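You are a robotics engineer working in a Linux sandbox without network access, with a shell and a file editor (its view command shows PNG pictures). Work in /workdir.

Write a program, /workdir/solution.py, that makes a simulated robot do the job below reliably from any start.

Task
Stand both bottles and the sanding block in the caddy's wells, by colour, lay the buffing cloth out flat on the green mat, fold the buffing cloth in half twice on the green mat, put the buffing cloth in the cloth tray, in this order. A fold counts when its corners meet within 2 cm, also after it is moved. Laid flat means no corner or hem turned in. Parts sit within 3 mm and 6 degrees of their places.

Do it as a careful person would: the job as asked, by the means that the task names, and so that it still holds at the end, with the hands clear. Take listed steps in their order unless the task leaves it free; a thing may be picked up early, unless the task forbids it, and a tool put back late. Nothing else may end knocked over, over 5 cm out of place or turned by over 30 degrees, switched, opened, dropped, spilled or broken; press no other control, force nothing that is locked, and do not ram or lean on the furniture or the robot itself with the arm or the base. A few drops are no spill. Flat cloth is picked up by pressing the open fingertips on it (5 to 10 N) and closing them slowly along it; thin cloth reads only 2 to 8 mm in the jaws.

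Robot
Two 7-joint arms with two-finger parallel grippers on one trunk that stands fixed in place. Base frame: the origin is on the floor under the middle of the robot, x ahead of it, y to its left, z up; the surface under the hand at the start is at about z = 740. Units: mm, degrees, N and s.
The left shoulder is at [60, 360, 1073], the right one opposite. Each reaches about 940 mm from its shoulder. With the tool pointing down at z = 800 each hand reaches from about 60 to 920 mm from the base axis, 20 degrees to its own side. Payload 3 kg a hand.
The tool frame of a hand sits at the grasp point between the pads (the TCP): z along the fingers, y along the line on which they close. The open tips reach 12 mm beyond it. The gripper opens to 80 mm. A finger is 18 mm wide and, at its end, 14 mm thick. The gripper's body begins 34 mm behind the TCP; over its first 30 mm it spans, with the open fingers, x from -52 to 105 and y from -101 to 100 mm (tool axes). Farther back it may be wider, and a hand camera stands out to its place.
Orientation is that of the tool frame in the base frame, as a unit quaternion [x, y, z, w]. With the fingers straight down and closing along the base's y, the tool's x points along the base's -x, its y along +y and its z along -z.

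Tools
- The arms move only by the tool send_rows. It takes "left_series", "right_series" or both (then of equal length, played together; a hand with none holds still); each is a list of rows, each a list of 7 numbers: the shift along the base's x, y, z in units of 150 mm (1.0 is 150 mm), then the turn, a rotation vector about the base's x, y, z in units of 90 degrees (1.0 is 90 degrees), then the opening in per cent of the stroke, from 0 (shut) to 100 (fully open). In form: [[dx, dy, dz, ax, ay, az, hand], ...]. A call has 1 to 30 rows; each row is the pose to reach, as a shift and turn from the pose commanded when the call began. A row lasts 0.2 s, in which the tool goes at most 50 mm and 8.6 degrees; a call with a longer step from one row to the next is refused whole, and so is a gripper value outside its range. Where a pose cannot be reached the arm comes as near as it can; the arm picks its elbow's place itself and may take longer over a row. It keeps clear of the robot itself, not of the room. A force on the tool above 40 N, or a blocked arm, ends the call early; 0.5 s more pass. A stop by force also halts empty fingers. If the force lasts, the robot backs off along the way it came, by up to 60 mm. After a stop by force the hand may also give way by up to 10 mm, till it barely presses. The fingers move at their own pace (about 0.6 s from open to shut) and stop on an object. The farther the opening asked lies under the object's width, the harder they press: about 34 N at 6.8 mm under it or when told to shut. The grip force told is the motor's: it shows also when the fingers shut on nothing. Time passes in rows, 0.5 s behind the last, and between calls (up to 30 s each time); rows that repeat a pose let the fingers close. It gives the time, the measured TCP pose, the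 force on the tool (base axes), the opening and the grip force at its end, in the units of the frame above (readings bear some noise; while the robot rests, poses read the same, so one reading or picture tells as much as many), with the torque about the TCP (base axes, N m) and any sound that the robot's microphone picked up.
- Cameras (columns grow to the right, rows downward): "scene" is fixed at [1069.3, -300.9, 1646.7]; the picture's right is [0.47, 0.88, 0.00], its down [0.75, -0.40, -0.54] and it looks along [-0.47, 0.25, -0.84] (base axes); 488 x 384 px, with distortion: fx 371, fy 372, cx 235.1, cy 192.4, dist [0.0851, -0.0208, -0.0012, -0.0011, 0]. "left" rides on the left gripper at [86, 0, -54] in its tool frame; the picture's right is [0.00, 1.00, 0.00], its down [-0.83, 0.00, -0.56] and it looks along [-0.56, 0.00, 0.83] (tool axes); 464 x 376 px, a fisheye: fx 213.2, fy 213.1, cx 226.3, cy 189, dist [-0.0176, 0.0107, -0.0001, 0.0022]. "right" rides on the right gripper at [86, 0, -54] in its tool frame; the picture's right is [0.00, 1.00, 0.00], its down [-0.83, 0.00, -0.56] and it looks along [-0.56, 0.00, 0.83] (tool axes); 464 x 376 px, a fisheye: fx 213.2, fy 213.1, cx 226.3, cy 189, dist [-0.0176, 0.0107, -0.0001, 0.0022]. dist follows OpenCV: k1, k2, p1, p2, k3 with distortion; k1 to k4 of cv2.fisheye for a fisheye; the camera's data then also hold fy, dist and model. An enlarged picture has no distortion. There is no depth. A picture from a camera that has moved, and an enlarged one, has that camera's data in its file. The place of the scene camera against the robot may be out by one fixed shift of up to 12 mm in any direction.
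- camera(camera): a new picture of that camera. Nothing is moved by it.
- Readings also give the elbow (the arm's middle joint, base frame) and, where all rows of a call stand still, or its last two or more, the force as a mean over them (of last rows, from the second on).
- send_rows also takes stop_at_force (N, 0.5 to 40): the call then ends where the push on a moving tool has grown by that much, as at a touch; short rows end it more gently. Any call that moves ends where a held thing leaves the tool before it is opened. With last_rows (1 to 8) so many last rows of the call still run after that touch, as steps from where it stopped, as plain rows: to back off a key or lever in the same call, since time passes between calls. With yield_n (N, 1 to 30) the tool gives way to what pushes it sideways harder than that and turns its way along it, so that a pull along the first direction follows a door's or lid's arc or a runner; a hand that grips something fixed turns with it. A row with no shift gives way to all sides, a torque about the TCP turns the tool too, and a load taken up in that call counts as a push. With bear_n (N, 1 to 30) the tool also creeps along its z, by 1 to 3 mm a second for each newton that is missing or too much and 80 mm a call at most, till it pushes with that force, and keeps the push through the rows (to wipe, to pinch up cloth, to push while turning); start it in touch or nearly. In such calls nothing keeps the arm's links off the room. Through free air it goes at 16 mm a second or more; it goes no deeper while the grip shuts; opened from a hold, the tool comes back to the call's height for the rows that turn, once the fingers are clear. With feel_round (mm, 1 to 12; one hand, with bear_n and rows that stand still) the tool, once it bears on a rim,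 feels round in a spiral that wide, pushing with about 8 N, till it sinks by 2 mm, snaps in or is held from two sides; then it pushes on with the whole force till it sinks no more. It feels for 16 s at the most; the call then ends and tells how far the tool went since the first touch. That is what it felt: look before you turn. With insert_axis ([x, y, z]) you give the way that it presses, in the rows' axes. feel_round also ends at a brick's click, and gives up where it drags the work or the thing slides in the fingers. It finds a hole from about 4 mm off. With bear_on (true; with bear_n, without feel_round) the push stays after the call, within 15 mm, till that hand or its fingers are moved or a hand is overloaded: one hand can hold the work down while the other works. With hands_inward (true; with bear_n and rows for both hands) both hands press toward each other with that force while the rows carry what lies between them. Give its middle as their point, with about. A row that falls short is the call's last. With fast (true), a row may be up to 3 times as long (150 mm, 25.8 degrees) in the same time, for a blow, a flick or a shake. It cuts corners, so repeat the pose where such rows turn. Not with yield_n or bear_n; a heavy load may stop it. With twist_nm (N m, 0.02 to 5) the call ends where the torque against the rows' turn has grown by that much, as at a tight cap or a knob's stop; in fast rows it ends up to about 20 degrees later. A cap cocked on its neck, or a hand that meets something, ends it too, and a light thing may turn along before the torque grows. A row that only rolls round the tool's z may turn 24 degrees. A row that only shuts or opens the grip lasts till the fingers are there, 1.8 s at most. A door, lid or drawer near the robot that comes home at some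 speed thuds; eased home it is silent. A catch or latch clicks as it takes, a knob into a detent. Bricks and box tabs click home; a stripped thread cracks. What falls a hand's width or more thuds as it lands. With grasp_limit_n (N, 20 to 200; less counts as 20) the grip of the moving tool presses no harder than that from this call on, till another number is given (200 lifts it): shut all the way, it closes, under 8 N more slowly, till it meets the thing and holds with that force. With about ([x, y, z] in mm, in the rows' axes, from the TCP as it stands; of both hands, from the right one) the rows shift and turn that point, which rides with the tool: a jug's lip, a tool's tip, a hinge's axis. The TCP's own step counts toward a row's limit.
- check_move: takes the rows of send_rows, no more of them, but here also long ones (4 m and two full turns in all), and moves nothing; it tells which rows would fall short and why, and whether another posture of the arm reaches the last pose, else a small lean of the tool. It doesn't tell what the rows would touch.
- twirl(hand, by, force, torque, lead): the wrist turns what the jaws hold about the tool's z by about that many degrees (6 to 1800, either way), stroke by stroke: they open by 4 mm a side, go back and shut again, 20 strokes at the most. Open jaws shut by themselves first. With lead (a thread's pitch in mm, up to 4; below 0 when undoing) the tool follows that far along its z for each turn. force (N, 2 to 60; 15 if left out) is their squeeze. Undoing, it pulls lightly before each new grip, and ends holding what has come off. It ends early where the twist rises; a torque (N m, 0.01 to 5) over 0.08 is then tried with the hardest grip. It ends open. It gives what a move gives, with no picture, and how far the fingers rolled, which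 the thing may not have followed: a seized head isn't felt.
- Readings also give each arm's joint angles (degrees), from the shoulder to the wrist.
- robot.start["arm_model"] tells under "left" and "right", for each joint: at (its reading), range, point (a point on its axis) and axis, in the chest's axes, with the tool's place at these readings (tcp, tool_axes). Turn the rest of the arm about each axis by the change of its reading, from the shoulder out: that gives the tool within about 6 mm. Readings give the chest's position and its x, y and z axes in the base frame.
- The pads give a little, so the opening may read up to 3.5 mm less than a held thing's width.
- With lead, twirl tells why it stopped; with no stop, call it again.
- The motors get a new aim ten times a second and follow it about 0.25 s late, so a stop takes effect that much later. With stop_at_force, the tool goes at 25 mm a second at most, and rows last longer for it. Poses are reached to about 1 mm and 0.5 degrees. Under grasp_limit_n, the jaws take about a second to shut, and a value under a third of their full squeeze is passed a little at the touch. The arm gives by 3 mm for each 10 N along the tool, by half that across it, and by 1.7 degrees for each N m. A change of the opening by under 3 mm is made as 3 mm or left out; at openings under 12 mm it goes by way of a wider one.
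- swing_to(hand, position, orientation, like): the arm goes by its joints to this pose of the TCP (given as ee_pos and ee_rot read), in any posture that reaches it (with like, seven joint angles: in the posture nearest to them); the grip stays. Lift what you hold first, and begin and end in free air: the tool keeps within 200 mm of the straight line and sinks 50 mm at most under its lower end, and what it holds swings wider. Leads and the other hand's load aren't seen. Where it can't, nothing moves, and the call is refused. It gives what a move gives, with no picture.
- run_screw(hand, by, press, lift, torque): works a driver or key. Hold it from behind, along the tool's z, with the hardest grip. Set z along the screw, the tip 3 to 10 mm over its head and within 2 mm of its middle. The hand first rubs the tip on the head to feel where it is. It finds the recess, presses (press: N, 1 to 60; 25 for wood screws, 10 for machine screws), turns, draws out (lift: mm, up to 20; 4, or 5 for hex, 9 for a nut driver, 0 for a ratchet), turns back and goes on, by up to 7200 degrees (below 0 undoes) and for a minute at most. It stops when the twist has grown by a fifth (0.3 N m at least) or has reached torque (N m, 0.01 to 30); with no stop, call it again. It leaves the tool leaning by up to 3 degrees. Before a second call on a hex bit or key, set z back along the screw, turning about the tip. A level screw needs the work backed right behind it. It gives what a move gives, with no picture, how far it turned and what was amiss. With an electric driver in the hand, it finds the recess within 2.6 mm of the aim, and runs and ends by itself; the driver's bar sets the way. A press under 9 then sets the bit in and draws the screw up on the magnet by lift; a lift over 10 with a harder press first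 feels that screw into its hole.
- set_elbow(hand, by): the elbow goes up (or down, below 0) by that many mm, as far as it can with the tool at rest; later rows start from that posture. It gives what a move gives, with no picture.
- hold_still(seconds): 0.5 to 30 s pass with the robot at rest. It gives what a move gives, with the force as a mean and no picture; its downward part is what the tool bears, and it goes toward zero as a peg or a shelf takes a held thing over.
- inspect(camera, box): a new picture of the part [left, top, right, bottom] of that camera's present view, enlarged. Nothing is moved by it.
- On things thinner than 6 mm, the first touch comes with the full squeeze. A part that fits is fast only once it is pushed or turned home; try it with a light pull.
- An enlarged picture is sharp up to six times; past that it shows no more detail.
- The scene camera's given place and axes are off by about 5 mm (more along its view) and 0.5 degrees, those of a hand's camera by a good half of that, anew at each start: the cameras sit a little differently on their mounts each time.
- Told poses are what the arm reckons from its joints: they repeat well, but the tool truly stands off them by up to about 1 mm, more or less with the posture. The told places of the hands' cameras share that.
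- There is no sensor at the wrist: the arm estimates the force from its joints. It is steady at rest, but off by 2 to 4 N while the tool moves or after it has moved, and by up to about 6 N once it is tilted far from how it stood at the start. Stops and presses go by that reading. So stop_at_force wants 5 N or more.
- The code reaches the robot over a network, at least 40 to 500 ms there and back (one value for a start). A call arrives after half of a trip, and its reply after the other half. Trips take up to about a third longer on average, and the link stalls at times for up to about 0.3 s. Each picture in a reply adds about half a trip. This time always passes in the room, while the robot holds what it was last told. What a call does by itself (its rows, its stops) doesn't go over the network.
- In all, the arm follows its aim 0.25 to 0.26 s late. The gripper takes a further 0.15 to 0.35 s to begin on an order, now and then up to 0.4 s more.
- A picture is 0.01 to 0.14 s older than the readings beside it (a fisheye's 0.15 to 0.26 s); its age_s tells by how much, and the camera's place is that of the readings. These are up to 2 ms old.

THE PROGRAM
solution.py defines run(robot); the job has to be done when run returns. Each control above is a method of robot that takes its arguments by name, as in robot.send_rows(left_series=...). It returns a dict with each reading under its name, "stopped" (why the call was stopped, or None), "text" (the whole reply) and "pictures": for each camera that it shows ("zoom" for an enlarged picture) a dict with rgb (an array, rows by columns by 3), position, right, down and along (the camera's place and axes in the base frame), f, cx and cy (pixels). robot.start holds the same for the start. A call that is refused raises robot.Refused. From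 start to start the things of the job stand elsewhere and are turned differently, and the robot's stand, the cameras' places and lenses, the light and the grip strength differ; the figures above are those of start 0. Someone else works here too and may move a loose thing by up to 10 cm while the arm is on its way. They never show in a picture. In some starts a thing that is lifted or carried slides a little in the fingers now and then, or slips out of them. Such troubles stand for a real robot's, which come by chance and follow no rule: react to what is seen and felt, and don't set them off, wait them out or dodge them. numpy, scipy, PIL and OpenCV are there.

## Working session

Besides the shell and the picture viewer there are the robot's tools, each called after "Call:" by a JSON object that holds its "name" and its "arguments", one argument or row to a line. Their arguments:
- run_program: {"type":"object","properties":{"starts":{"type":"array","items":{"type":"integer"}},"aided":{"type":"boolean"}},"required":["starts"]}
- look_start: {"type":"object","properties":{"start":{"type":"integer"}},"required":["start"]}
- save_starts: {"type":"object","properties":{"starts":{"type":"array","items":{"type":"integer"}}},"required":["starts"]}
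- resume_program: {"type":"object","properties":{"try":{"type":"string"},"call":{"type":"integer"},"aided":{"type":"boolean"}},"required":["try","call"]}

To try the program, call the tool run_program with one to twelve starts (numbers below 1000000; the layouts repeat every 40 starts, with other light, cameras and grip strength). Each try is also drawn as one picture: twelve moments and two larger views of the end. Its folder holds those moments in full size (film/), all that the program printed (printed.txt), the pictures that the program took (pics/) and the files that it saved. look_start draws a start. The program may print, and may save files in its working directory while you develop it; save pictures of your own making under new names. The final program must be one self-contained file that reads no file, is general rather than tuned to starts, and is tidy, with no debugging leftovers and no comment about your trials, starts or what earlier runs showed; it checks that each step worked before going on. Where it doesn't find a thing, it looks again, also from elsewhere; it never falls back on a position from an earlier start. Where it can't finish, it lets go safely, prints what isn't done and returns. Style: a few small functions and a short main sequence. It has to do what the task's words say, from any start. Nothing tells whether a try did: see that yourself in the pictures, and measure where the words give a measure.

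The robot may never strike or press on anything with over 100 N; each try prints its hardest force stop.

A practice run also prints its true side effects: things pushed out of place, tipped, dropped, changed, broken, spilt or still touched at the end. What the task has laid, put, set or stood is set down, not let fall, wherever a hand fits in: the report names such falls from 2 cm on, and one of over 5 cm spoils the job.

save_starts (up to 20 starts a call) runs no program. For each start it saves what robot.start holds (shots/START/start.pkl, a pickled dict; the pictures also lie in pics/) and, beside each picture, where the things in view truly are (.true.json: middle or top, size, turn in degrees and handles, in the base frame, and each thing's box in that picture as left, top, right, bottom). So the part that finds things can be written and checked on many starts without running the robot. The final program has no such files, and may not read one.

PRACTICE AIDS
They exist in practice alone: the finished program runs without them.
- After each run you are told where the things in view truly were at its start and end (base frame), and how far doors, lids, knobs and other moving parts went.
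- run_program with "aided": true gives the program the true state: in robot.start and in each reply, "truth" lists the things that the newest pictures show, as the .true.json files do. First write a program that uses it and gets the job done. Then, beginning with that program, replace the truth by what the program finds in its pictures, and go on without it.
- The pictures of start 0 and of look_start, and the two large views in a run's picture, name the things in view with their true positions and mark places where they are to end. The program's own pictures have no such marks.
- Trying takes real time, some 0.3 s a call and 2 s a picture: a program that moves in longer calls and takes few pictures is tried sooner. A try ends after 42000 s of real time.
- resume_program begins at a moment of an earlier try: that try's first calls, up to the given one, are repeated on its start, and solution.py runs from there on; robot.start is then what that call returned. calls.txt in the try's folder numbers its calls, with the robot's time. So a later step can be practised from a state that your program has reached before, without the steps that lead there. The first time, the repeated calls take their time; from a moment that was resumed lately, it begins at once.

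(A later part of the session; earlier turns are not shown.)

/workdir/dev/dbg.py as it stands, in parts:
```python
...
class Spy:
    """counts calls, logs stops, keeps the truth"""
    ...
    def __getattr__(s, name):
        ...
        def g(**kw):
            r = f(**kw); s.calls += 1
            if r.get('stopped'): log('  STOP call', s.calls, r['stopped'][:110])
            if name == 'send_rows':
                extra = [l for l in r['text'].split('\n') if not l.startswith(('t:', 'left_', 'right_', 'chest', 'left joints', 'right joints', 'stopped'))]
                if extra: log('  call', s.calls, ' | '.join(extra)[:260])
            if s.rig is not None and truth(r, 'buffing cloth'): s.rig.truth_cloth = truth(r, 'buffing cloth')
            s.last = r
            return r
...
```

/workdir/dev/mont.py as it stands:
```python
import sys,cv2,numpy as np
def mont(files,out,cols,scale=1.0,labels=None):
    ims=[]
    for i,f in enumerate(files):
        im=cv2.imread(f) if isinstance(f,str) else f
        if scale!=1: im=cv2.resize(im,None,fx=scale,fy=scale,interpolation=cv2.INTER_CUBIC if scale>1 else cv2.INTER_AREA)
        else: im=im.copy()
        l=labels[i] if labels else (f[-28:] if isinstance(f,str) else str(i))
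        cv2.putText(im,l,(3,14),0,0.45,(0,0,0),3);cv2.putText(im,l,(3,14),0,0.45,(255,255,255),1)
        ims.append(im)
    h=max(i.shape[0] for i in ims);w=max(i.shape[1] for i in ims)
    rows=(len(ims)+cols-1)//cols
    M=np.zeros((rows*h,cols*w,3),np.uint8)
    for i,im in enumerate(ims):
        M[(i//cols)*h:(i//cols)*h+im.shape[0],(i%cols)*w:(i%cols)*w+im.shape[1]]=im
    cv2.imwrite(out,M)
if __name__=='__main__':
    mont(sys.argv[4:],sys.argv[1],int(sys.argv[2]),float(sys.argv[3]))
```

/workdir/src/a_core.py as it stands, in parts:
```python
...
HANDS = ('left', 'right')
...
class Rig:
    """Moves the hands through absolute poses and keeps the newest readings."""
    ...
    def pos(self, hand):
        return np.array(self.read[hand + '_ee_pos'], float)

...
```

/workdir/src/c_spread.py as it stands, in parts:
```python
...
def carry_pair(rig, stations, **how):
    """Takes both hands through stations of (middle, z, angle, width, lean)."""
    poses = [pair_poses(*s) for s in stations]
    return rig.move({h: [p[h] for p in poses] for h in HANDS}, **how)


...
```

```bash
cd /workdir; for s in 1 3; do echo == $s; cut -c1-170 runs/006_start$s/log.txt; done; PAT='top*' COLS=8 SC=0.5 python3 dev/vt.py runs/006_start{0,1,2,3}/d*top.pkl
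```

```text
== 1
d01_top t 9.1 call 3 [80.0, 80.0] [[608, 93, 746], [598, 2, 760], [724, 95, 743], [688, 166, 743]] 0.23
by tip [584.  81.]
pinch [('left', 9.8, array([601.,  70., 759.]))]
d02_hang t 26.0 call 9 [4.0, 80.0] [[523, -145, 1165], [542, -124, 930], [535, -140, 847], [451, -191, 983]] 0.1
d03_top t 37.8 call 14 [80.0, 80.0] [[823, 175, 747], [683, -4, 745], [662, -106, 743], [644, 45, 743]] 0.37
by tip [ 665. -106.]
pinch [('left', 2.0, array([679., -92., 756.]))]
d04_hang t 60.0 call 21 [2.0, 80.0] [[556, -160, 806], [531, -55, 927], [513, -137, 1171], [549, -198, 914]] 0.1
d05_top t 71.2 call 26 [79.5, 80.0] [[578, -137, 743], [604, 48, 743], [808, 180, 774], [699, 20, 743]] 0.43
by hem 115
pinch [('left', 3.0, array([591., -35., 758.])), ('right', 7.8, array([ 598., -116.,  761.]))]
d06_hang2 t 100.2 call 34 [3.0, 2.5] [[850, 101, 1071], [783, 147, 974], [757, 254, 768], [813, 139, 917]] 0.13
d07_top t 118.2 call 40 [80.0, 79.5] [[564, -135, 743], [604, 31, 743], [685, 219, 758], [649, 49, 743]] 0.33
by tip [ 565. -139.]
pinch [('left', 6.5, array([ 570., -120.,  756.]))]
  STOP call 46 stopped in row 4 (left hand): the held thing left the tool; the commanded pose is now the measured one
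d08_hang t 138.5 call 47 [0.0, 79.5] [[554, -141, 743], [604, 31, 743], [683, 218, 759], [652, 48, 743]] 0.35
d09_top t 155.9 call 53 [79.8, 79.5] [[554, -141, 743], [604, 31, 743], [683, 218, 759], [652, 48, 743]] 0.35
by tip [ 556. -147.]
pinch [('left', 6.2, array([ 563., -126.,  757.]))]
d10_hang t 183.9 call 61 [2.0, 79.5] [[513, -141, 1164], [470, -162, 906], [532, -186, 780], [536, -186, 903]] 0.11
d11_top t 195.2 call 66 [79.8, 79.5] [[809, 178, 743], [636, 36, 743], [662, -184, 748], [598, 4, 772]] 0.41
by tip [ 665. -193.]
pinch [('left', 5.0, array([ 667., -174.,  759.]))]
d12_hang t 224.2 call 74 [4.8, 79.5] [[543, -150, 796], [530, -102, 904], [510, -136, 1172], [510, -149, 924]] 0.12
d13_top t 236.0 call 79 [80.0, 79.5] [[579, -134, 743], [593, 25, 743], [803, 170, 770], [694, 4, 743]] 0.41
by tip [ 582. -135.]
pinch [('left', 2.0, array([ 598., -120.,  756.]))]
d14_hang t 257.2 call 86 [2.0, 79.5] [[513, -139, 1165], [490, -173, 917], [528, -157, 776], [546, -131, 910]] 0.12
d15_top t 269.1 call 91 [80.0, 79.5] [[806, 170, 773], [563, 53, 749], [584, -144, 743], [644, -38, 743]] 0.47
by hem 190
pinch [('left', 7.8, array([714., 142., 758.])), ('right', 7.5, array([591.,  49., 758.]))]
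d16_hang2 t 299.6 call 100 [2.0, 2.5] [[675, 266, 1049], [871, 67, 1078], [917, 46, 818], [722, 223, 769]] 0.1
== 3
d01_top t 8.7 call 3 [80.0, 80.0] [[716, -37, 743], [752, 25, 758], [599, -42, 743], [603, -103, 747]] 0.23
by tip [ 604. -104.]
pinch [('right', 3.4, array([617., -89., 757.]))]
d02_hang t 25.6 call 9 [80.0, 3.4] [[525, 92, 910], [418, 80, 883], [498, 154, 1101], [479, 149, 1176]] 0.12
d03_top t 37.3 call 14 [80.0, 80.0] [[638, 8, 743], [509, -21, 745], [772, -106, 744], [801, -163, 751]] 0.39
by tip [501. -18.]
pinch [('right', 2.3, array([521., -17., 755.]))]
d04_hang t 56.0 call 20 [80.0, 2.1] [[389, 133, 952], [488, 154, 1172], [488, 136, 918], [461, 171, 804]] 0.14
d05_top t 67.5 call 25 [80.0, 80.0] [[565, -68, 743], [813, -141, 743], [649, -1, 743], [502, 62, 743]] 0.41
by tip [503.  62.]
pinch [('right', 2.3, array([518.,  49., 755.]))]
d06_hang t 89.2 call 32 [80.0, 2.3] [[461, 60, 922], [527, 127, 796], [450, 185, 939], [479, 150, 1173]] 0.14
d07_top t 100.6 call 37 [80.0, 80.0] [[580, -5, 743], [516, 92, 762], [748, 118, 749], [787, -151, 743]] 0.59
by tip [511.  99.]
pinch [('right', 2.5, array([527.,  85., 756.]))]
d08_hang t 126.3 call 44 [80.0, 2.5] [[512, 227, 907], [478, 152, 1185], [517, 80, 947], [418, 157, 800]] 0.16
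d09_top t 137.6 call 49 [80.0, 80.0] [[677, 59, 743], [796, -155, 758], [629, -52, 748], [494, 90, 743]] 0.48
by tip [492.  89.]
pinch [('right', 2.5, array([510.,  76., 755.]))]
d10_hang t 158.7 call 56 [80.0, 2.5] [[528, 101, 930], [460, 185, 794], [545, 110, 945], [475, 149, 1167]] 0.15
d11_top t 174.9 call 61 [80.0, 80.0] [[634, -44, 743], [517, 118, 756], [691, 41, 748], [783, -148, 743]] 0.66
by hem 165
pinch [('left', 2.9, array([532., 105., 759.])), ('right', 2.3, array([532., -24., 757.]))]
  STOP call 67 stopped in row 1 (right hand): the force on the tool passed its limit at 59 N (the readings are from after the
  call 67 stops so far: 1, the hardest at 59 N
  call 68 stops so far: 1, the hardest at 59 N
d12_hang2 t 195.9 call 69 [2.9, 2.3] [[678, -139, 983], [831, -51, 1075], [872, -60, 833], [745, -219, 795]] 0.12
  call 70 stops so far: 1, the hardest at 59 N
  call 71 stops so far: 1, the hardest at 59 N
  call 72 stops so far: 1, the hardest at 59 N
  call 73 stops so far: 1, the hardest at 59 N
  call 74 stops so far: 1, the hardest at 59 N
d13_top t 214.5 call 75 [79.6, 80.0] [[535, -27, 743], [556, 160, 754], [779, 22, 759], [655, -183, 756]] 0.75
by hem 270
  call 76 stops so far: 1, the hardest at 59 N
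  call 77 stops so far: 1, the hardest at 59 N
  call 78 stops so far: 1, the hardest at 59 N
  call 79 stops so far: 1, the hardest at 59 N
  call 80 stops so far: 1, the hardest at 59 N
pinch [('left', 8.9, array([757.,  20., 759.])), ('right', 2.9, array([ 659., -152.,  758.]))]
  call 81 stops so far: 1, the hardest at 59 N
  call 82 stops so far: 1, the hardest at 59 N
d14_hang2 t 239.8 call 83 [2.7, 2.9] [[414, -17, 817], [564, 198, 824], [566, 194, 1077], [436, -10, 1055]] 0.11
  call 84 stops so far: 1, the hardest at 59 N
  call 85 stops so far: 1, the hardest at 59 N
  call 86 stops so far: 1, the hardest at 59 N
  call 87 stops so far: 1, the hardest at 59 N
  call 88 stops so far: 1, the hardest at 59 N
d15_top t 259.9 call 89 [80.0, 79.8] [[471, -79, 743], [651, 141, 761], [847, -22, 755], [683, -207, 743]] 0.84
lay_flat
  call 90 stops so far: 1, the hardest at 59 N
  call 91 stops so far: 1, the hardest at 59 N
  call 92 stops so far: 1, the hardest at 59 N
  call 93 stops so far: 1, the hardest at 59 N
  call 94 stops so far: 1, the hardest at 59 N
pinch [('left', 8.4, array([656., 124., 757.])), ('right', 5.5, array([495., -77., 757.]))]
  call 95 stops so far: 1, the hardest at 59 N
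  call 96 stops so far: 1, the hardest at 59 N
d16_hang3 t 290.5 call 97 [2.9, 2.7] [[821, -149, 1089], [806, 122, 1081], [821, 143, 826], [816, -121, 813]] 0.07
  call 98 stops so far: 1, the hardest at 59 N
  call 99 stops so far: 1, the hardest at 59 N
  call 100 stops so far: 1, the hardest at 59 N
```

View /workdir/dev/m1.png

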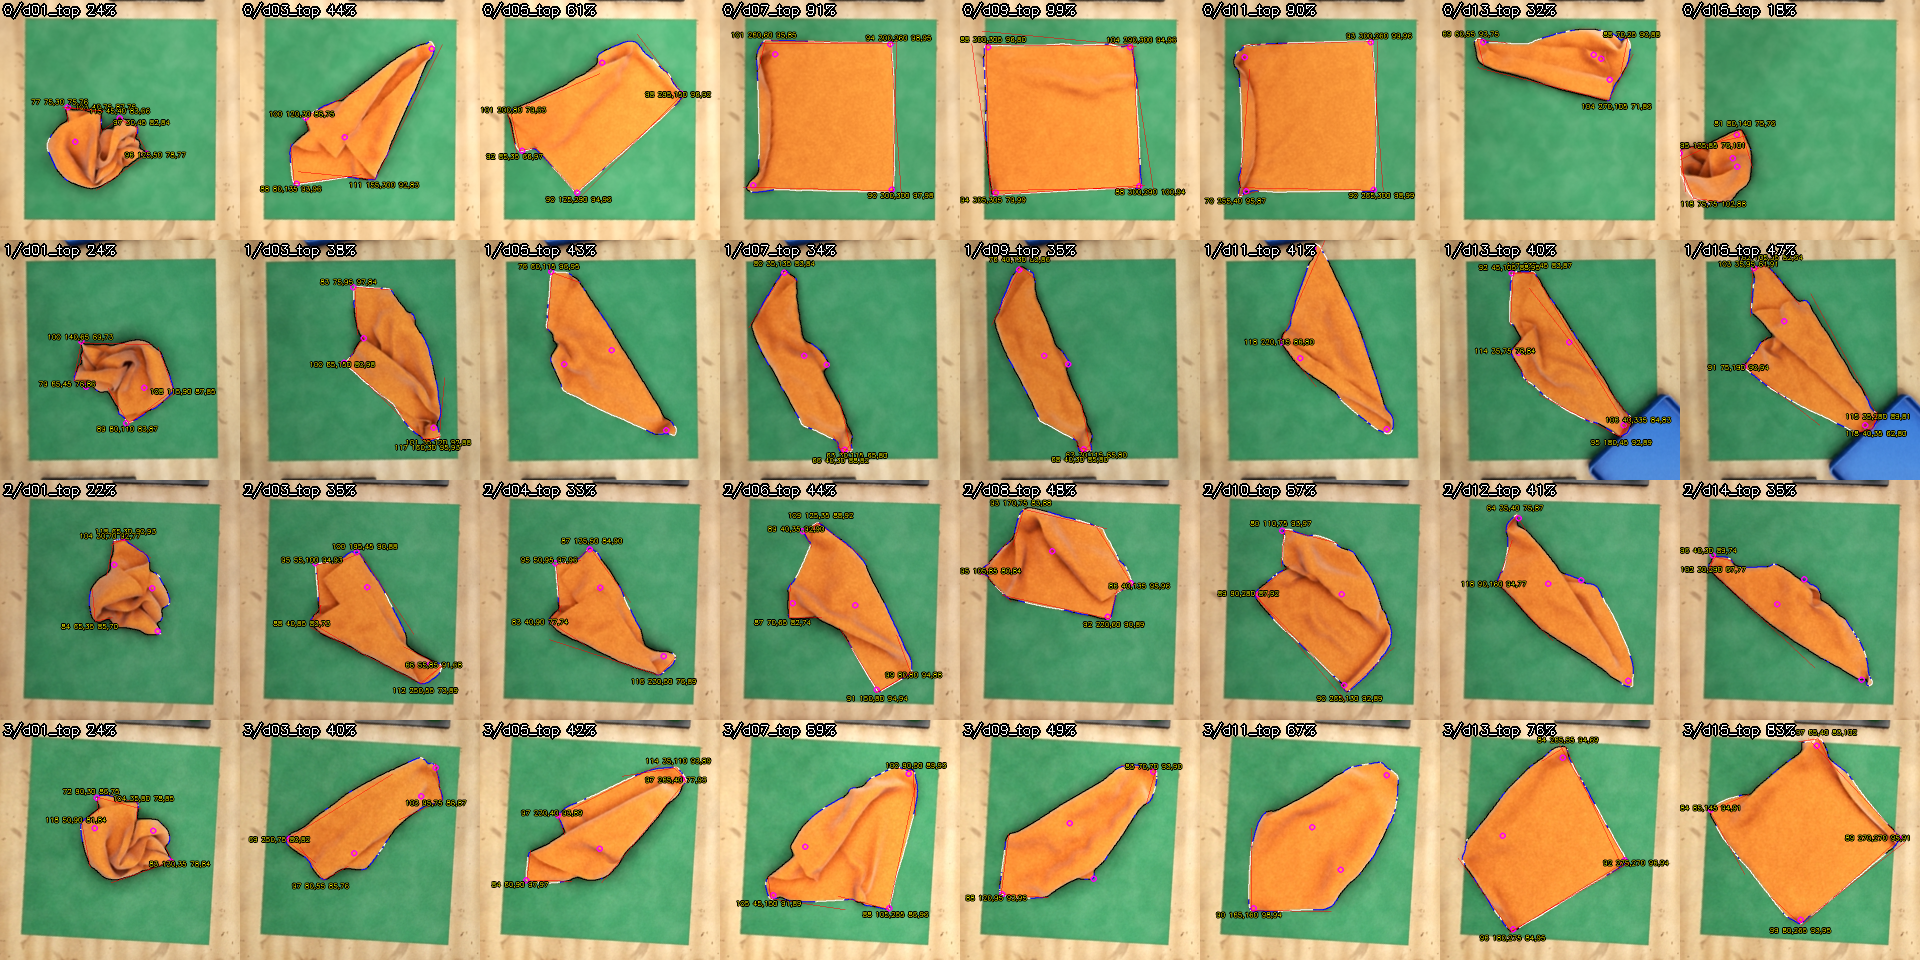

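```bash
cd /workdir; sed -i "s/'right joints', 'stopped'))\]/'right joints', 'stop'))]/" dev/dbg.py; for s in 0 2; do echo == $s; cut -c1-150 runs/006_start$s/log.txt | grep -v 'stops so'; done; COLS=4 SC=1 python3 dev/vt.py runs/006_start0/d0[4-9]* runs/006_start0/d1[01]*
```

```text
== 0
d01_top t 9.0 call 3 [80.0, 80.0] [[608, -19, 743], [663, 52, 767], [519, 28, 743], [504, -41, 753]] 0.22
by tip [501. -41.]
pinch [('right', 6.5, array([516., -28., 758.]))]
d02_hang t 31.4 call 9 [80.0, 2.5] [[404, 95, 897], [486, 129, 792], [370, 152, 930], [445, 161, 1176]] 0.13
d03_top t 47.2 call 14 [80.0, 80.0] [[500, -20, 744], [482, 112, 746], [578, 19, 775], [752, -158, 746]] 0.43
by hem 135
pinch [('left', 2.5, array([492.,  91., 758.])), ('right', 2.5, array([592.,  76., 759.]))]
d04_hang2 t 73.8 call 23 [2.5, 2.5] [[503, 186, 808], [501, 160, 1068], [367, 64, 958], [456, 71, 767]] 0.13
d05_top t 97.9 call 29 [80.0, 77.5] [[563, 130, 747], [771, -68, 744], [613, -130, 743], [453, 46, 752]] 0.6
lay_flat
  STOP call 34 stopped in row 2 (right hand): the held thing left the tool; the commanded pose is now the measured one
pinch [('left', 2.7, array([560., 104., 756.])), ('right', 3.2, array([749., -71., 756.]))]
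d06_hang3 t 122.0 call 38 [2.5, 3.4] [[774, 123, 1093], [775, -162, 1082], [778, -161, 821], [780, 120, 816]] 0.09
d07_top t 146.5 call 44 [79.8, 80.0] [[435, 115, 766], [479, -147, 763], [709, -167, 743], [712, 124, 750]] 0.89
lay_flat
  STOP call 49 stopped in row 3 (right hand): the held thing left the tool; the commanded pose is now the measured one
pinch [('left', 2.5, array([694., 110., 756.])), ('right', 3.0, array([ 691., -153.,  756.]))]
  call 52 left hand out of reach, approached as far as the arm can: row 4 (row 4: joint 1 at its end (1 is at the shoulder); short by 11.0 mm and 0.0 
d08_hang3 t 171.3 call 53 [2.5, 2.9] [[754, 119, 804], [779, -167, 826], [775, -156, 1071], [764, 131, 1073]] 0.09
d09_top t 191.1 call 59 [79.6, 79.8] [[727, 117, 751], [709, -161, 752], [425, -161, 750], [440, 130, 755]] 0.97
lay_flat
  STOP call 64 stopped in row 4 (left hand): the held thing left the tool; the commanded pose is now the measured one
pinch [('left', 2.7, array([708., 104., 757.])), ('right', 2.7, array([ 692., -148.,  756.]))]
  call 67 left hand out of reach, approached as far as the arm can: row 4 (row 4: joint 1 at its end (1 is at the shoulder); short by 11.0 mm and 0.0 
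d10_hang3 t 213.5 call 68 [2.7, 2.7] [[763, 126, 1081], [774, -144, 1093], [764, -169, 826], [735, 118, 826]] 0.11
d11_top t 230.6 call 74 [79.6, 79.6] [[461, 127, 773], [458, -141, 770], [710, -171, 743], [716, 124, 747]] 0.89
lay_flat
pinch [('left', 6.5, array([698., 108., 756.])), ('right', 10.1, array([ 691., -155.,  756.]))]
  STOP call 80 stopped in row 4 (left hand): the held thing left the tool; the commanded pose is now the measured one
  call 81 left hand out of reach, approached as far as the arm can: row 6 (row 6: joint 1 at its end (1 is at the shoulder); short by 18.0 mm and 0.0 
d12_hang3 t 253.8 call 82 [0.0, 9.9] [[678, -142, 749], [796, -179, 831], [776, -160, 1069], [835, -161, 829]] 0.14
d13_top t 269.6 call 88 [80.0, 80.0] [[676, -146, 743], [691, -138, 778], [455, -171, 752], [708, -96, 756]] 0.31
by tip [ 443. -177.]
pinch [('right', 1.1, array([ 459., -164.,  757.]))]
  call 93 right hand out of reach, approached as far as the arm can: row 16 (row 16: joint 1 at its end (1 is at the shoulder); short by 6.0 mm and 2.
d14_hang t 284.7 call 94 [80.0, 1.1] [[371, 95, 766], [455, 57, 875], [446, 99, 1141], [463, 72, 888]] 0.12
  call 95 right hand out of reach, approached as far as the arm can: row 1 (row 1: joint 1 at its end (1 is at the shoulder); short by 18.0 mm and 5.0
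d15_top t 295.1 call 99 [80.0, 80.0] [[368, 51, 755], [474, 61, 743], [482, 14, 755], [483, 78, 743]] 0.17
by tip [358.  52.]
pinch [('right', 0.0, array([374.,  61., 757.]))]
== 2
d01_top t 8.3 call 3 [80.1, 80.1] [[698, 51, 743], [709, 137, 757], [622, 4, 762], [640, -50, 743]] 0.21
by tip [642. -48.]
pinch [('left', 3.6, array([640., -30., 758.]))]
d02_hang t 40.7 call 11 [2.6, 80.1] [[512, -148, 902], [511, -49, 825], [449, -158, 983], [479, -107, 1165]] 0.14
d03_top t 58.1 call 16 [80.1, 80.1] [[627, -21, 756], [544, 1, 743], [648, 49, 766], [773, 204, 743]] 0.34
by tip [547.   4.]
pinch [('left', 0.0, array([564.,  15., 758.]))]
d04_top t 82.5 call 24 [79.8, 80.1] [[613, -27, 764], [544, 1, 743], [634, 50, 769], [761, 187, 743]] 0.32
by tip [546.   4.]
  STOP call 28 stopped in row 7 (left hand): the held thing left the tool; the commanded pose is now the measured one
pinch [('left', 1.8, array([562.,  15., 758.]))]
d05_hang t 105.7 call 32 [1.8, 80.1] [[419, -91, 1170], [478, -69, 966], [536, -104, 813], [460, -63, 890]] 0.13
d06_top t 117.5 call 37 [79.8, 80.1] [[707, 254, 745], [664, 85, 743], [559, -63, 746], [539, 81, 743]] 0.43
by hem 150
pinch [('left', 2.1, array([718., 234., 758.])), ('right', 3.4, array([659., 134., 759.]))]
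d07_hang2 t 149.1 call 46 [1.8, 3.4] [[690, 258, 1076], [788, 196, 860], [850, 104, 862], [755, 141, 961]] 0.16
d08_top t 171.5 call 52 [79.8, 80.1] [[439, 18, 756], [689, 108, 752], [735, 41, 743], [578, -23, 752]] 0.47
by hem 135
pinch [('left', 11.2, array([713.,  39., 760.])), ('right', 7.8, array([659., -46., 758.]))]
d09_hang2 t 204.6 call 60 [10.7, 2.9] [[446, -125, 782], [416, -10, 822], [426, 19, 1067], [528, -48, 937]] 0.14
d10_top t 223.5 call 66 [77.5, 79.6] [[558, -64, 754], [510, 63, 773], [682, 245, 743], [677, 63, 743]] 0.56
by tip [562. -66.]
pinch [('left', 1.8, array([573., -51., 756.]))]
d11_hang t 246.9 call 73 [1.8, 79.6] [[470, -102, 1190], [465, -172, 924], [486, -134, 785], [510, -60, 918]] 0.12
d12_top t 259.1 call 78 [79.8, 79.6] [[770, 236, 759], [676, 35, 743], [551, -89, 768], [610, 42, 743]] 0.41
by tip [547. -95.]
pinch [('left', 3.1, array([547., -77., 757.]))]
d13_hang t 284.4 call 86 [3.1, 79.6] [[430, -172, 810], [513, -60, 920], [464, -96, 1179], [485, -108, 929]] 0.11
d14_top t 296.7 call 91 [79.8, 79.6] [[459, -15, 743], [588, 83, 743], [757, 234, 762], [642, 33, 750]] 0.35
by tip [461. -12.]
pinch [('left', 8.3, array([472.,   5., 757.]))]
d15_hang t 320.8 call 98 [3.9, 79.6] [[479, -110, 1165], [496, -51, 926], [525, -142, 811], [464, -45, 954]] 0.09
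  call 99 left hand out of reach, approached as far as the arm can: row 17 (row 17: joint 3, 7 at its end (1 is at the shoulder); short by 12.0 mm and
  call 101 left hand out of reach, approached as far as the arm can: row 2 (row 2: joint 3, 7 at its end (1 is at the shoulder); short by 23.0 mm and 
```

View /workdir/dev/m1.png

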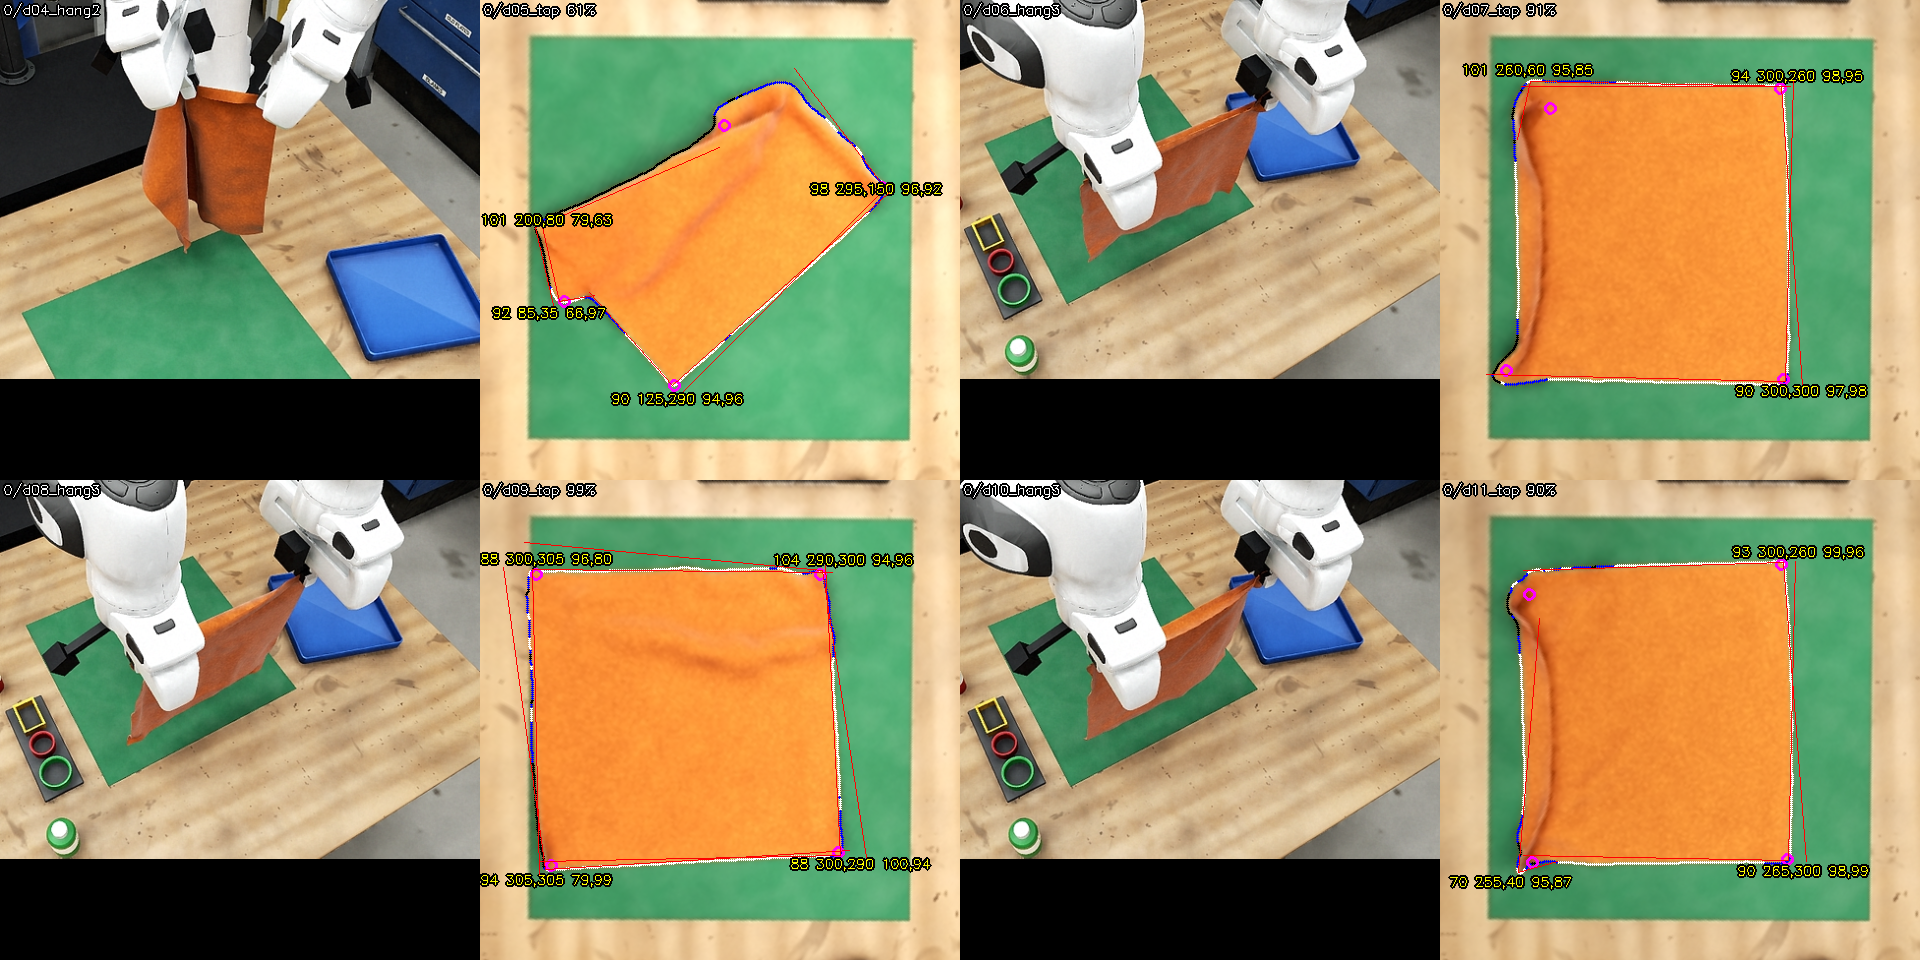

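```bash
cd /workdir; sed -n '60,69p' runs/006_start3/calls.txt; cat > dev/e6.py <<'E'


def run(robot):
    s=robot.start
    def show(r):
        for h in HANDS: print(h,r[h+'_ee_pos'],r[h+'_ft_force'],r[h+'_joint angles'],r[h+'_elbow'],r[h+'_opening'])
    show(s)
    rows=[[0,0,0,0,0,0,float(g/0.8)] for g in np.linspace(50,0,9)[1:]]
    print(robot.check_move(left_series=rows,right_series=rows))
    r=robot.camera(camera='scene')
    r=robot.send_rows(left_series=rows,right_series=rows); show(r); print(r['stopped'])
    print(robot.check_move(left_series=[[0,-0.5,0.1,0,0,0,0]],right_series=[[0,0.5,0.1,0,0,0,0]]))
    print(robot.check_move(left_series=[[0,0,1,0,0,0,0],[3,0,1,0,0,0,0]]))
E
cat src/a_core.py dev/e6.py > solution.py
```

```text
60 174.9 s send_rows
61 175.1 s inspect
62 181.2 s send_rows
63 182.5 s send_rows
64 183.8 s send_rows
65 185.2 s send_rows
66 189.2 s send_rows
67 190.1 s send_rows
68 195.9 s send_rows
69 196.2 s inspect
```

Call:
{"name": "resume_program", "arguments": {
  "try": "006_start3",
  "call": 66,
  "aided": true
}}

```text
start 3: the program ran to its end; ended at 200 s after 5 calls; force stops 0; side effects: buffing cloth is still touched; picture: runs/007_start3/film.png
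truly, at the start (base frame, mm): polish bottle middle [803.0, -377.0, 790.0], turned 156.0 degrees; sealant bottle middle [525.0, -371.0, 786.0], turned -92.0 degrees; sanding block middle [627.0, -382.0, 763.0], turned -106.0 degrees; buffing cloth middle [662.0, -13.0, 762.0], its own corners [[716.0, -37.0, 743.0], [752.0, 25.0, 758.0], [599.0, -42.0, 743.0], [603.0, -103.0, 747.0]], 23% lying open; green mat top [650.0, -18.0, 742.0], turned 93.0 degrees; cloth tray top [747.0, 351.0, 744.0], turned 92.0 degrees; wiring chart middle [407.0, -824.0, 930.0], turned 93.0 degrees; right lamp cluster middle [559.0, -609.0, 804.0], turned 93.0 degrees; breakout box middle [562.0, -815.0, 786.0], turned 93.0 degrees; cloth tray middle [747.0, 351.0, 752.0], turned 92.0 degrees
truly, at the end (base frame, mm): polish bottle middle [803.0, -377.0, 790.0], turned 156.0 degrees; sealant bottle middle [525.0, -371.0, 786.0], turned -92.0 degrees; sanding block middle [627.0, -382.0, 763.0], turned -106.0 degrees; buffing cloth middle [646.0, -18.0, 750.0], its own corners [[633.0, -45.0, 743.0], [530.0, 116.0, 754.0], [690.0, 39.0, 751.0], [783.0, -148.0, 743.0]], 62% lying open; green mat top [650.0, -18.0, 742.0], turned 93.0 degrees; cloth tray top [747.0, 351.0, 744.0], turned 92.0 degrees; cloth tray middle [747.0, 351.0, 752.0], turned 92.0 degrees; polishing caddy middle [736.0, -283.0, 754.0], turned -177.0 degrees
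g block', 'centre': [627.0, -382.0, 763.0], 'size': [50.0, 30.0, 46.0], 'yaw': -106.0, 'tilt': 0, 'foot_top_z': [740.0, 786.0]}, {'name': 'buffing cloth', 'centre': [646.0, -18.0, 750.0], 'corners': [[783.0, -32.0, 749.0], [532.0, 119.0, 745.0], [528.0, -53.0, 744.0], [761.0, -163.0, 754.0]], 'top_z': 773.0, 'own_corners': [[633.0, -45.0, 743.0], [531.0, 116.0, 754.0], [690.0, 39.0, 751.0], [783.0, -148.0, 743.0]], 'lies_open': 0.62}, {'name': 'green mat', 'top': [650.0, -18.0, 742.0], 'size': [390.0, 370.0], 'yaw': 93.0}, {'name': 'cloth tray', 'top': [747.0, 351.0, 744.0], 'size': [204.0, 204.0], 'yaw': 92.0}, {'name': 'cloth tray', 'centre': [747.0, 351.0, 752.0], 'size': [210.0, 210.0, 25.0], 'yaw': 92.0, 'tilt': 0, 'foot_top_z': [740.0, 765.0]}, {'name': 'polishing caddy', 'centre': [736.0, -283.0, 754.0], 'size': [190.0, 72.0, 28.0], 'yaw': -177.0, 'tilt': 0, 'foot_top_z': [740.0, 768.0]}], 'pictures': {}}
{'stopped': None, 'text': 'left hand would fall short: row 2 (row 2: the arm is stretched; short by 136.0 mm and 0.0 degrees; no clear posture reaches the last pose from here)', 'left hand would fall short': 'row 2 (row 2: the arm is stretched; short by 136.0 mm and 0.0 degrees; no clear posture reaches the last pose from here)', 'truth': [{'name': 'polish bottle', 'centre': [803.0, -377.0, 790.0], 'size': [44.0, 44.0, 100.0], 'yaw': 156.0, 'tilt': 0, 'foot_top_z': [740.0, 840.0]}, {'name': 'sealant bottle', 'centre': [525.0, -371.0, 786.0], 'size': [34.0, 34.0, 92.0], 'yaw': -92.0, 'tilt': 0, 'foot_top_z': [740.0, 832.0]}, {'name': 'sanding block', 'centre': [627.0, -382.0, 763.0], 'size': [50.0, 30.0, 46.0], 'yaw': -106.0, 'tilt': 0, 'foot_top_z': [740.0, 786.0]}, {'name': 'buffing cloth', 'centre': [646.0, -18.0, 750.0], 'corners': [[783.0, -32.0, 749.0], [532.0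, 119.0, 745.0], [528.0, -53.0, 744.0], [761.0, -163.0, 754.0]], 'top_z': 773.0, 'own_corners': [[633.0, -45.0, 743.0], [531.0, 116.0, 754.0], [690.0, 39.0, 751.0], [783.0, -148.0, 743.0]], 'lies_open': 0.62}, {'name': 'green mat', 'top': [650.0, -18.0, 742.0], 'size': [390.0, 370.0], 'yaw': 93.0}, {'name': 'cloth tray', 'top': [747.0, 351.0, 744.0], 'size': [204.0, 204.0], 'yaw': 92.0}, {'name': 'cloth tray', 'centre': [747.0, 351.0, 752.0], 'size': [210.0, 210.0, 25.0], 'yaw': 92.0, 'tilt': 0, 'foot_top_z': [740.0, 765.0]}, {'name': 'polishing caddy', 'centre': [736.0, -283.0, 754.0], 'size': [190.0, 72.0, 28.0], 'yaw': -177.0, 'tilt': 0, 'foot_top_z': [740.0, 768.0]}], 'pictures': {}}
```

```bash
cd /workdir; cut -c1-330 runs/007_start3/printed.txt
```

```text
left [531.7, 105.4, 759.7] [0.2, -0.5, 6.0] [31.2, 32.1, -1.7, 127.1, 60.8, 20.6, -117.4] [265.0, 238.9, 1296.9] 2.9
right [531.6, -24.5, 757.6] [-1.3, 1.0, 1.2] [-8.3, 46.3, 35.8, 123.0, -32.1, 12.6, -41.9] [339.0, -352.1, 1243.2] 2.3
{'stopped': None, 'text': 'every row is in reach', 'every row is in reach': '', 'truth': [{'name': 'polish bottle', 'centre': [803.0, -377.0, 790.0], 'size': [44.0, 44.0, 100.0], 'yaw': 156.0, 'tilt': 0, 'foot_top_z': [740.0, 840.0]}, {'name': 'sealant bottle', 'centre': [525.0, -371.0, 786.0], 'size': [34.0, 34.0, 92.0], 'yaw':
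left [531.8, 105.7, 760.9] [-0.5, 0.6, 3.0] [30.9, 31.8, -1.4, 127.2, 61.1, 20.5, -117.9] [263.9, 240.0, 1298.0] 2.9
right [531.1, -24.8, 757.6] [-1.9, -0.6, 1.3] [-8.3, 46.2, 35.8, 123.1, -32.1, 12.6, -41.9] [338.1, -352.0, 1244.0] 2.3
None
{'stopped': None, 'text': 'every row is in reach', 'every row is in reach': '', 'truth': [{'name': 'polish bottle', 'centre': [803.0, -377.0, 790.0], 'size': [44.0, 44.0, 100.0], 'yaw': 156.0, 'tilt': 0, 'foot_top_z': [740.0, 840.0]}, {'name': 'sealant bottle', 'centre': [525.0, -371.0, 786.0], 'size': [34.0, 34.0, 92.0], 'yaw':
{'stopped': None, 'text': 'left hand would fall short: row 2 (row 2: the arm is stretched; short by 136.0 mm and 0.0 degrees; no clear posture reaches the last pose from here)', 'left hand would fall short': 'row 2 (row 2: the arm is stretched; short by 136.0 mm and 0.0 degrees; no clear posture reaches the last pose from here)'
```

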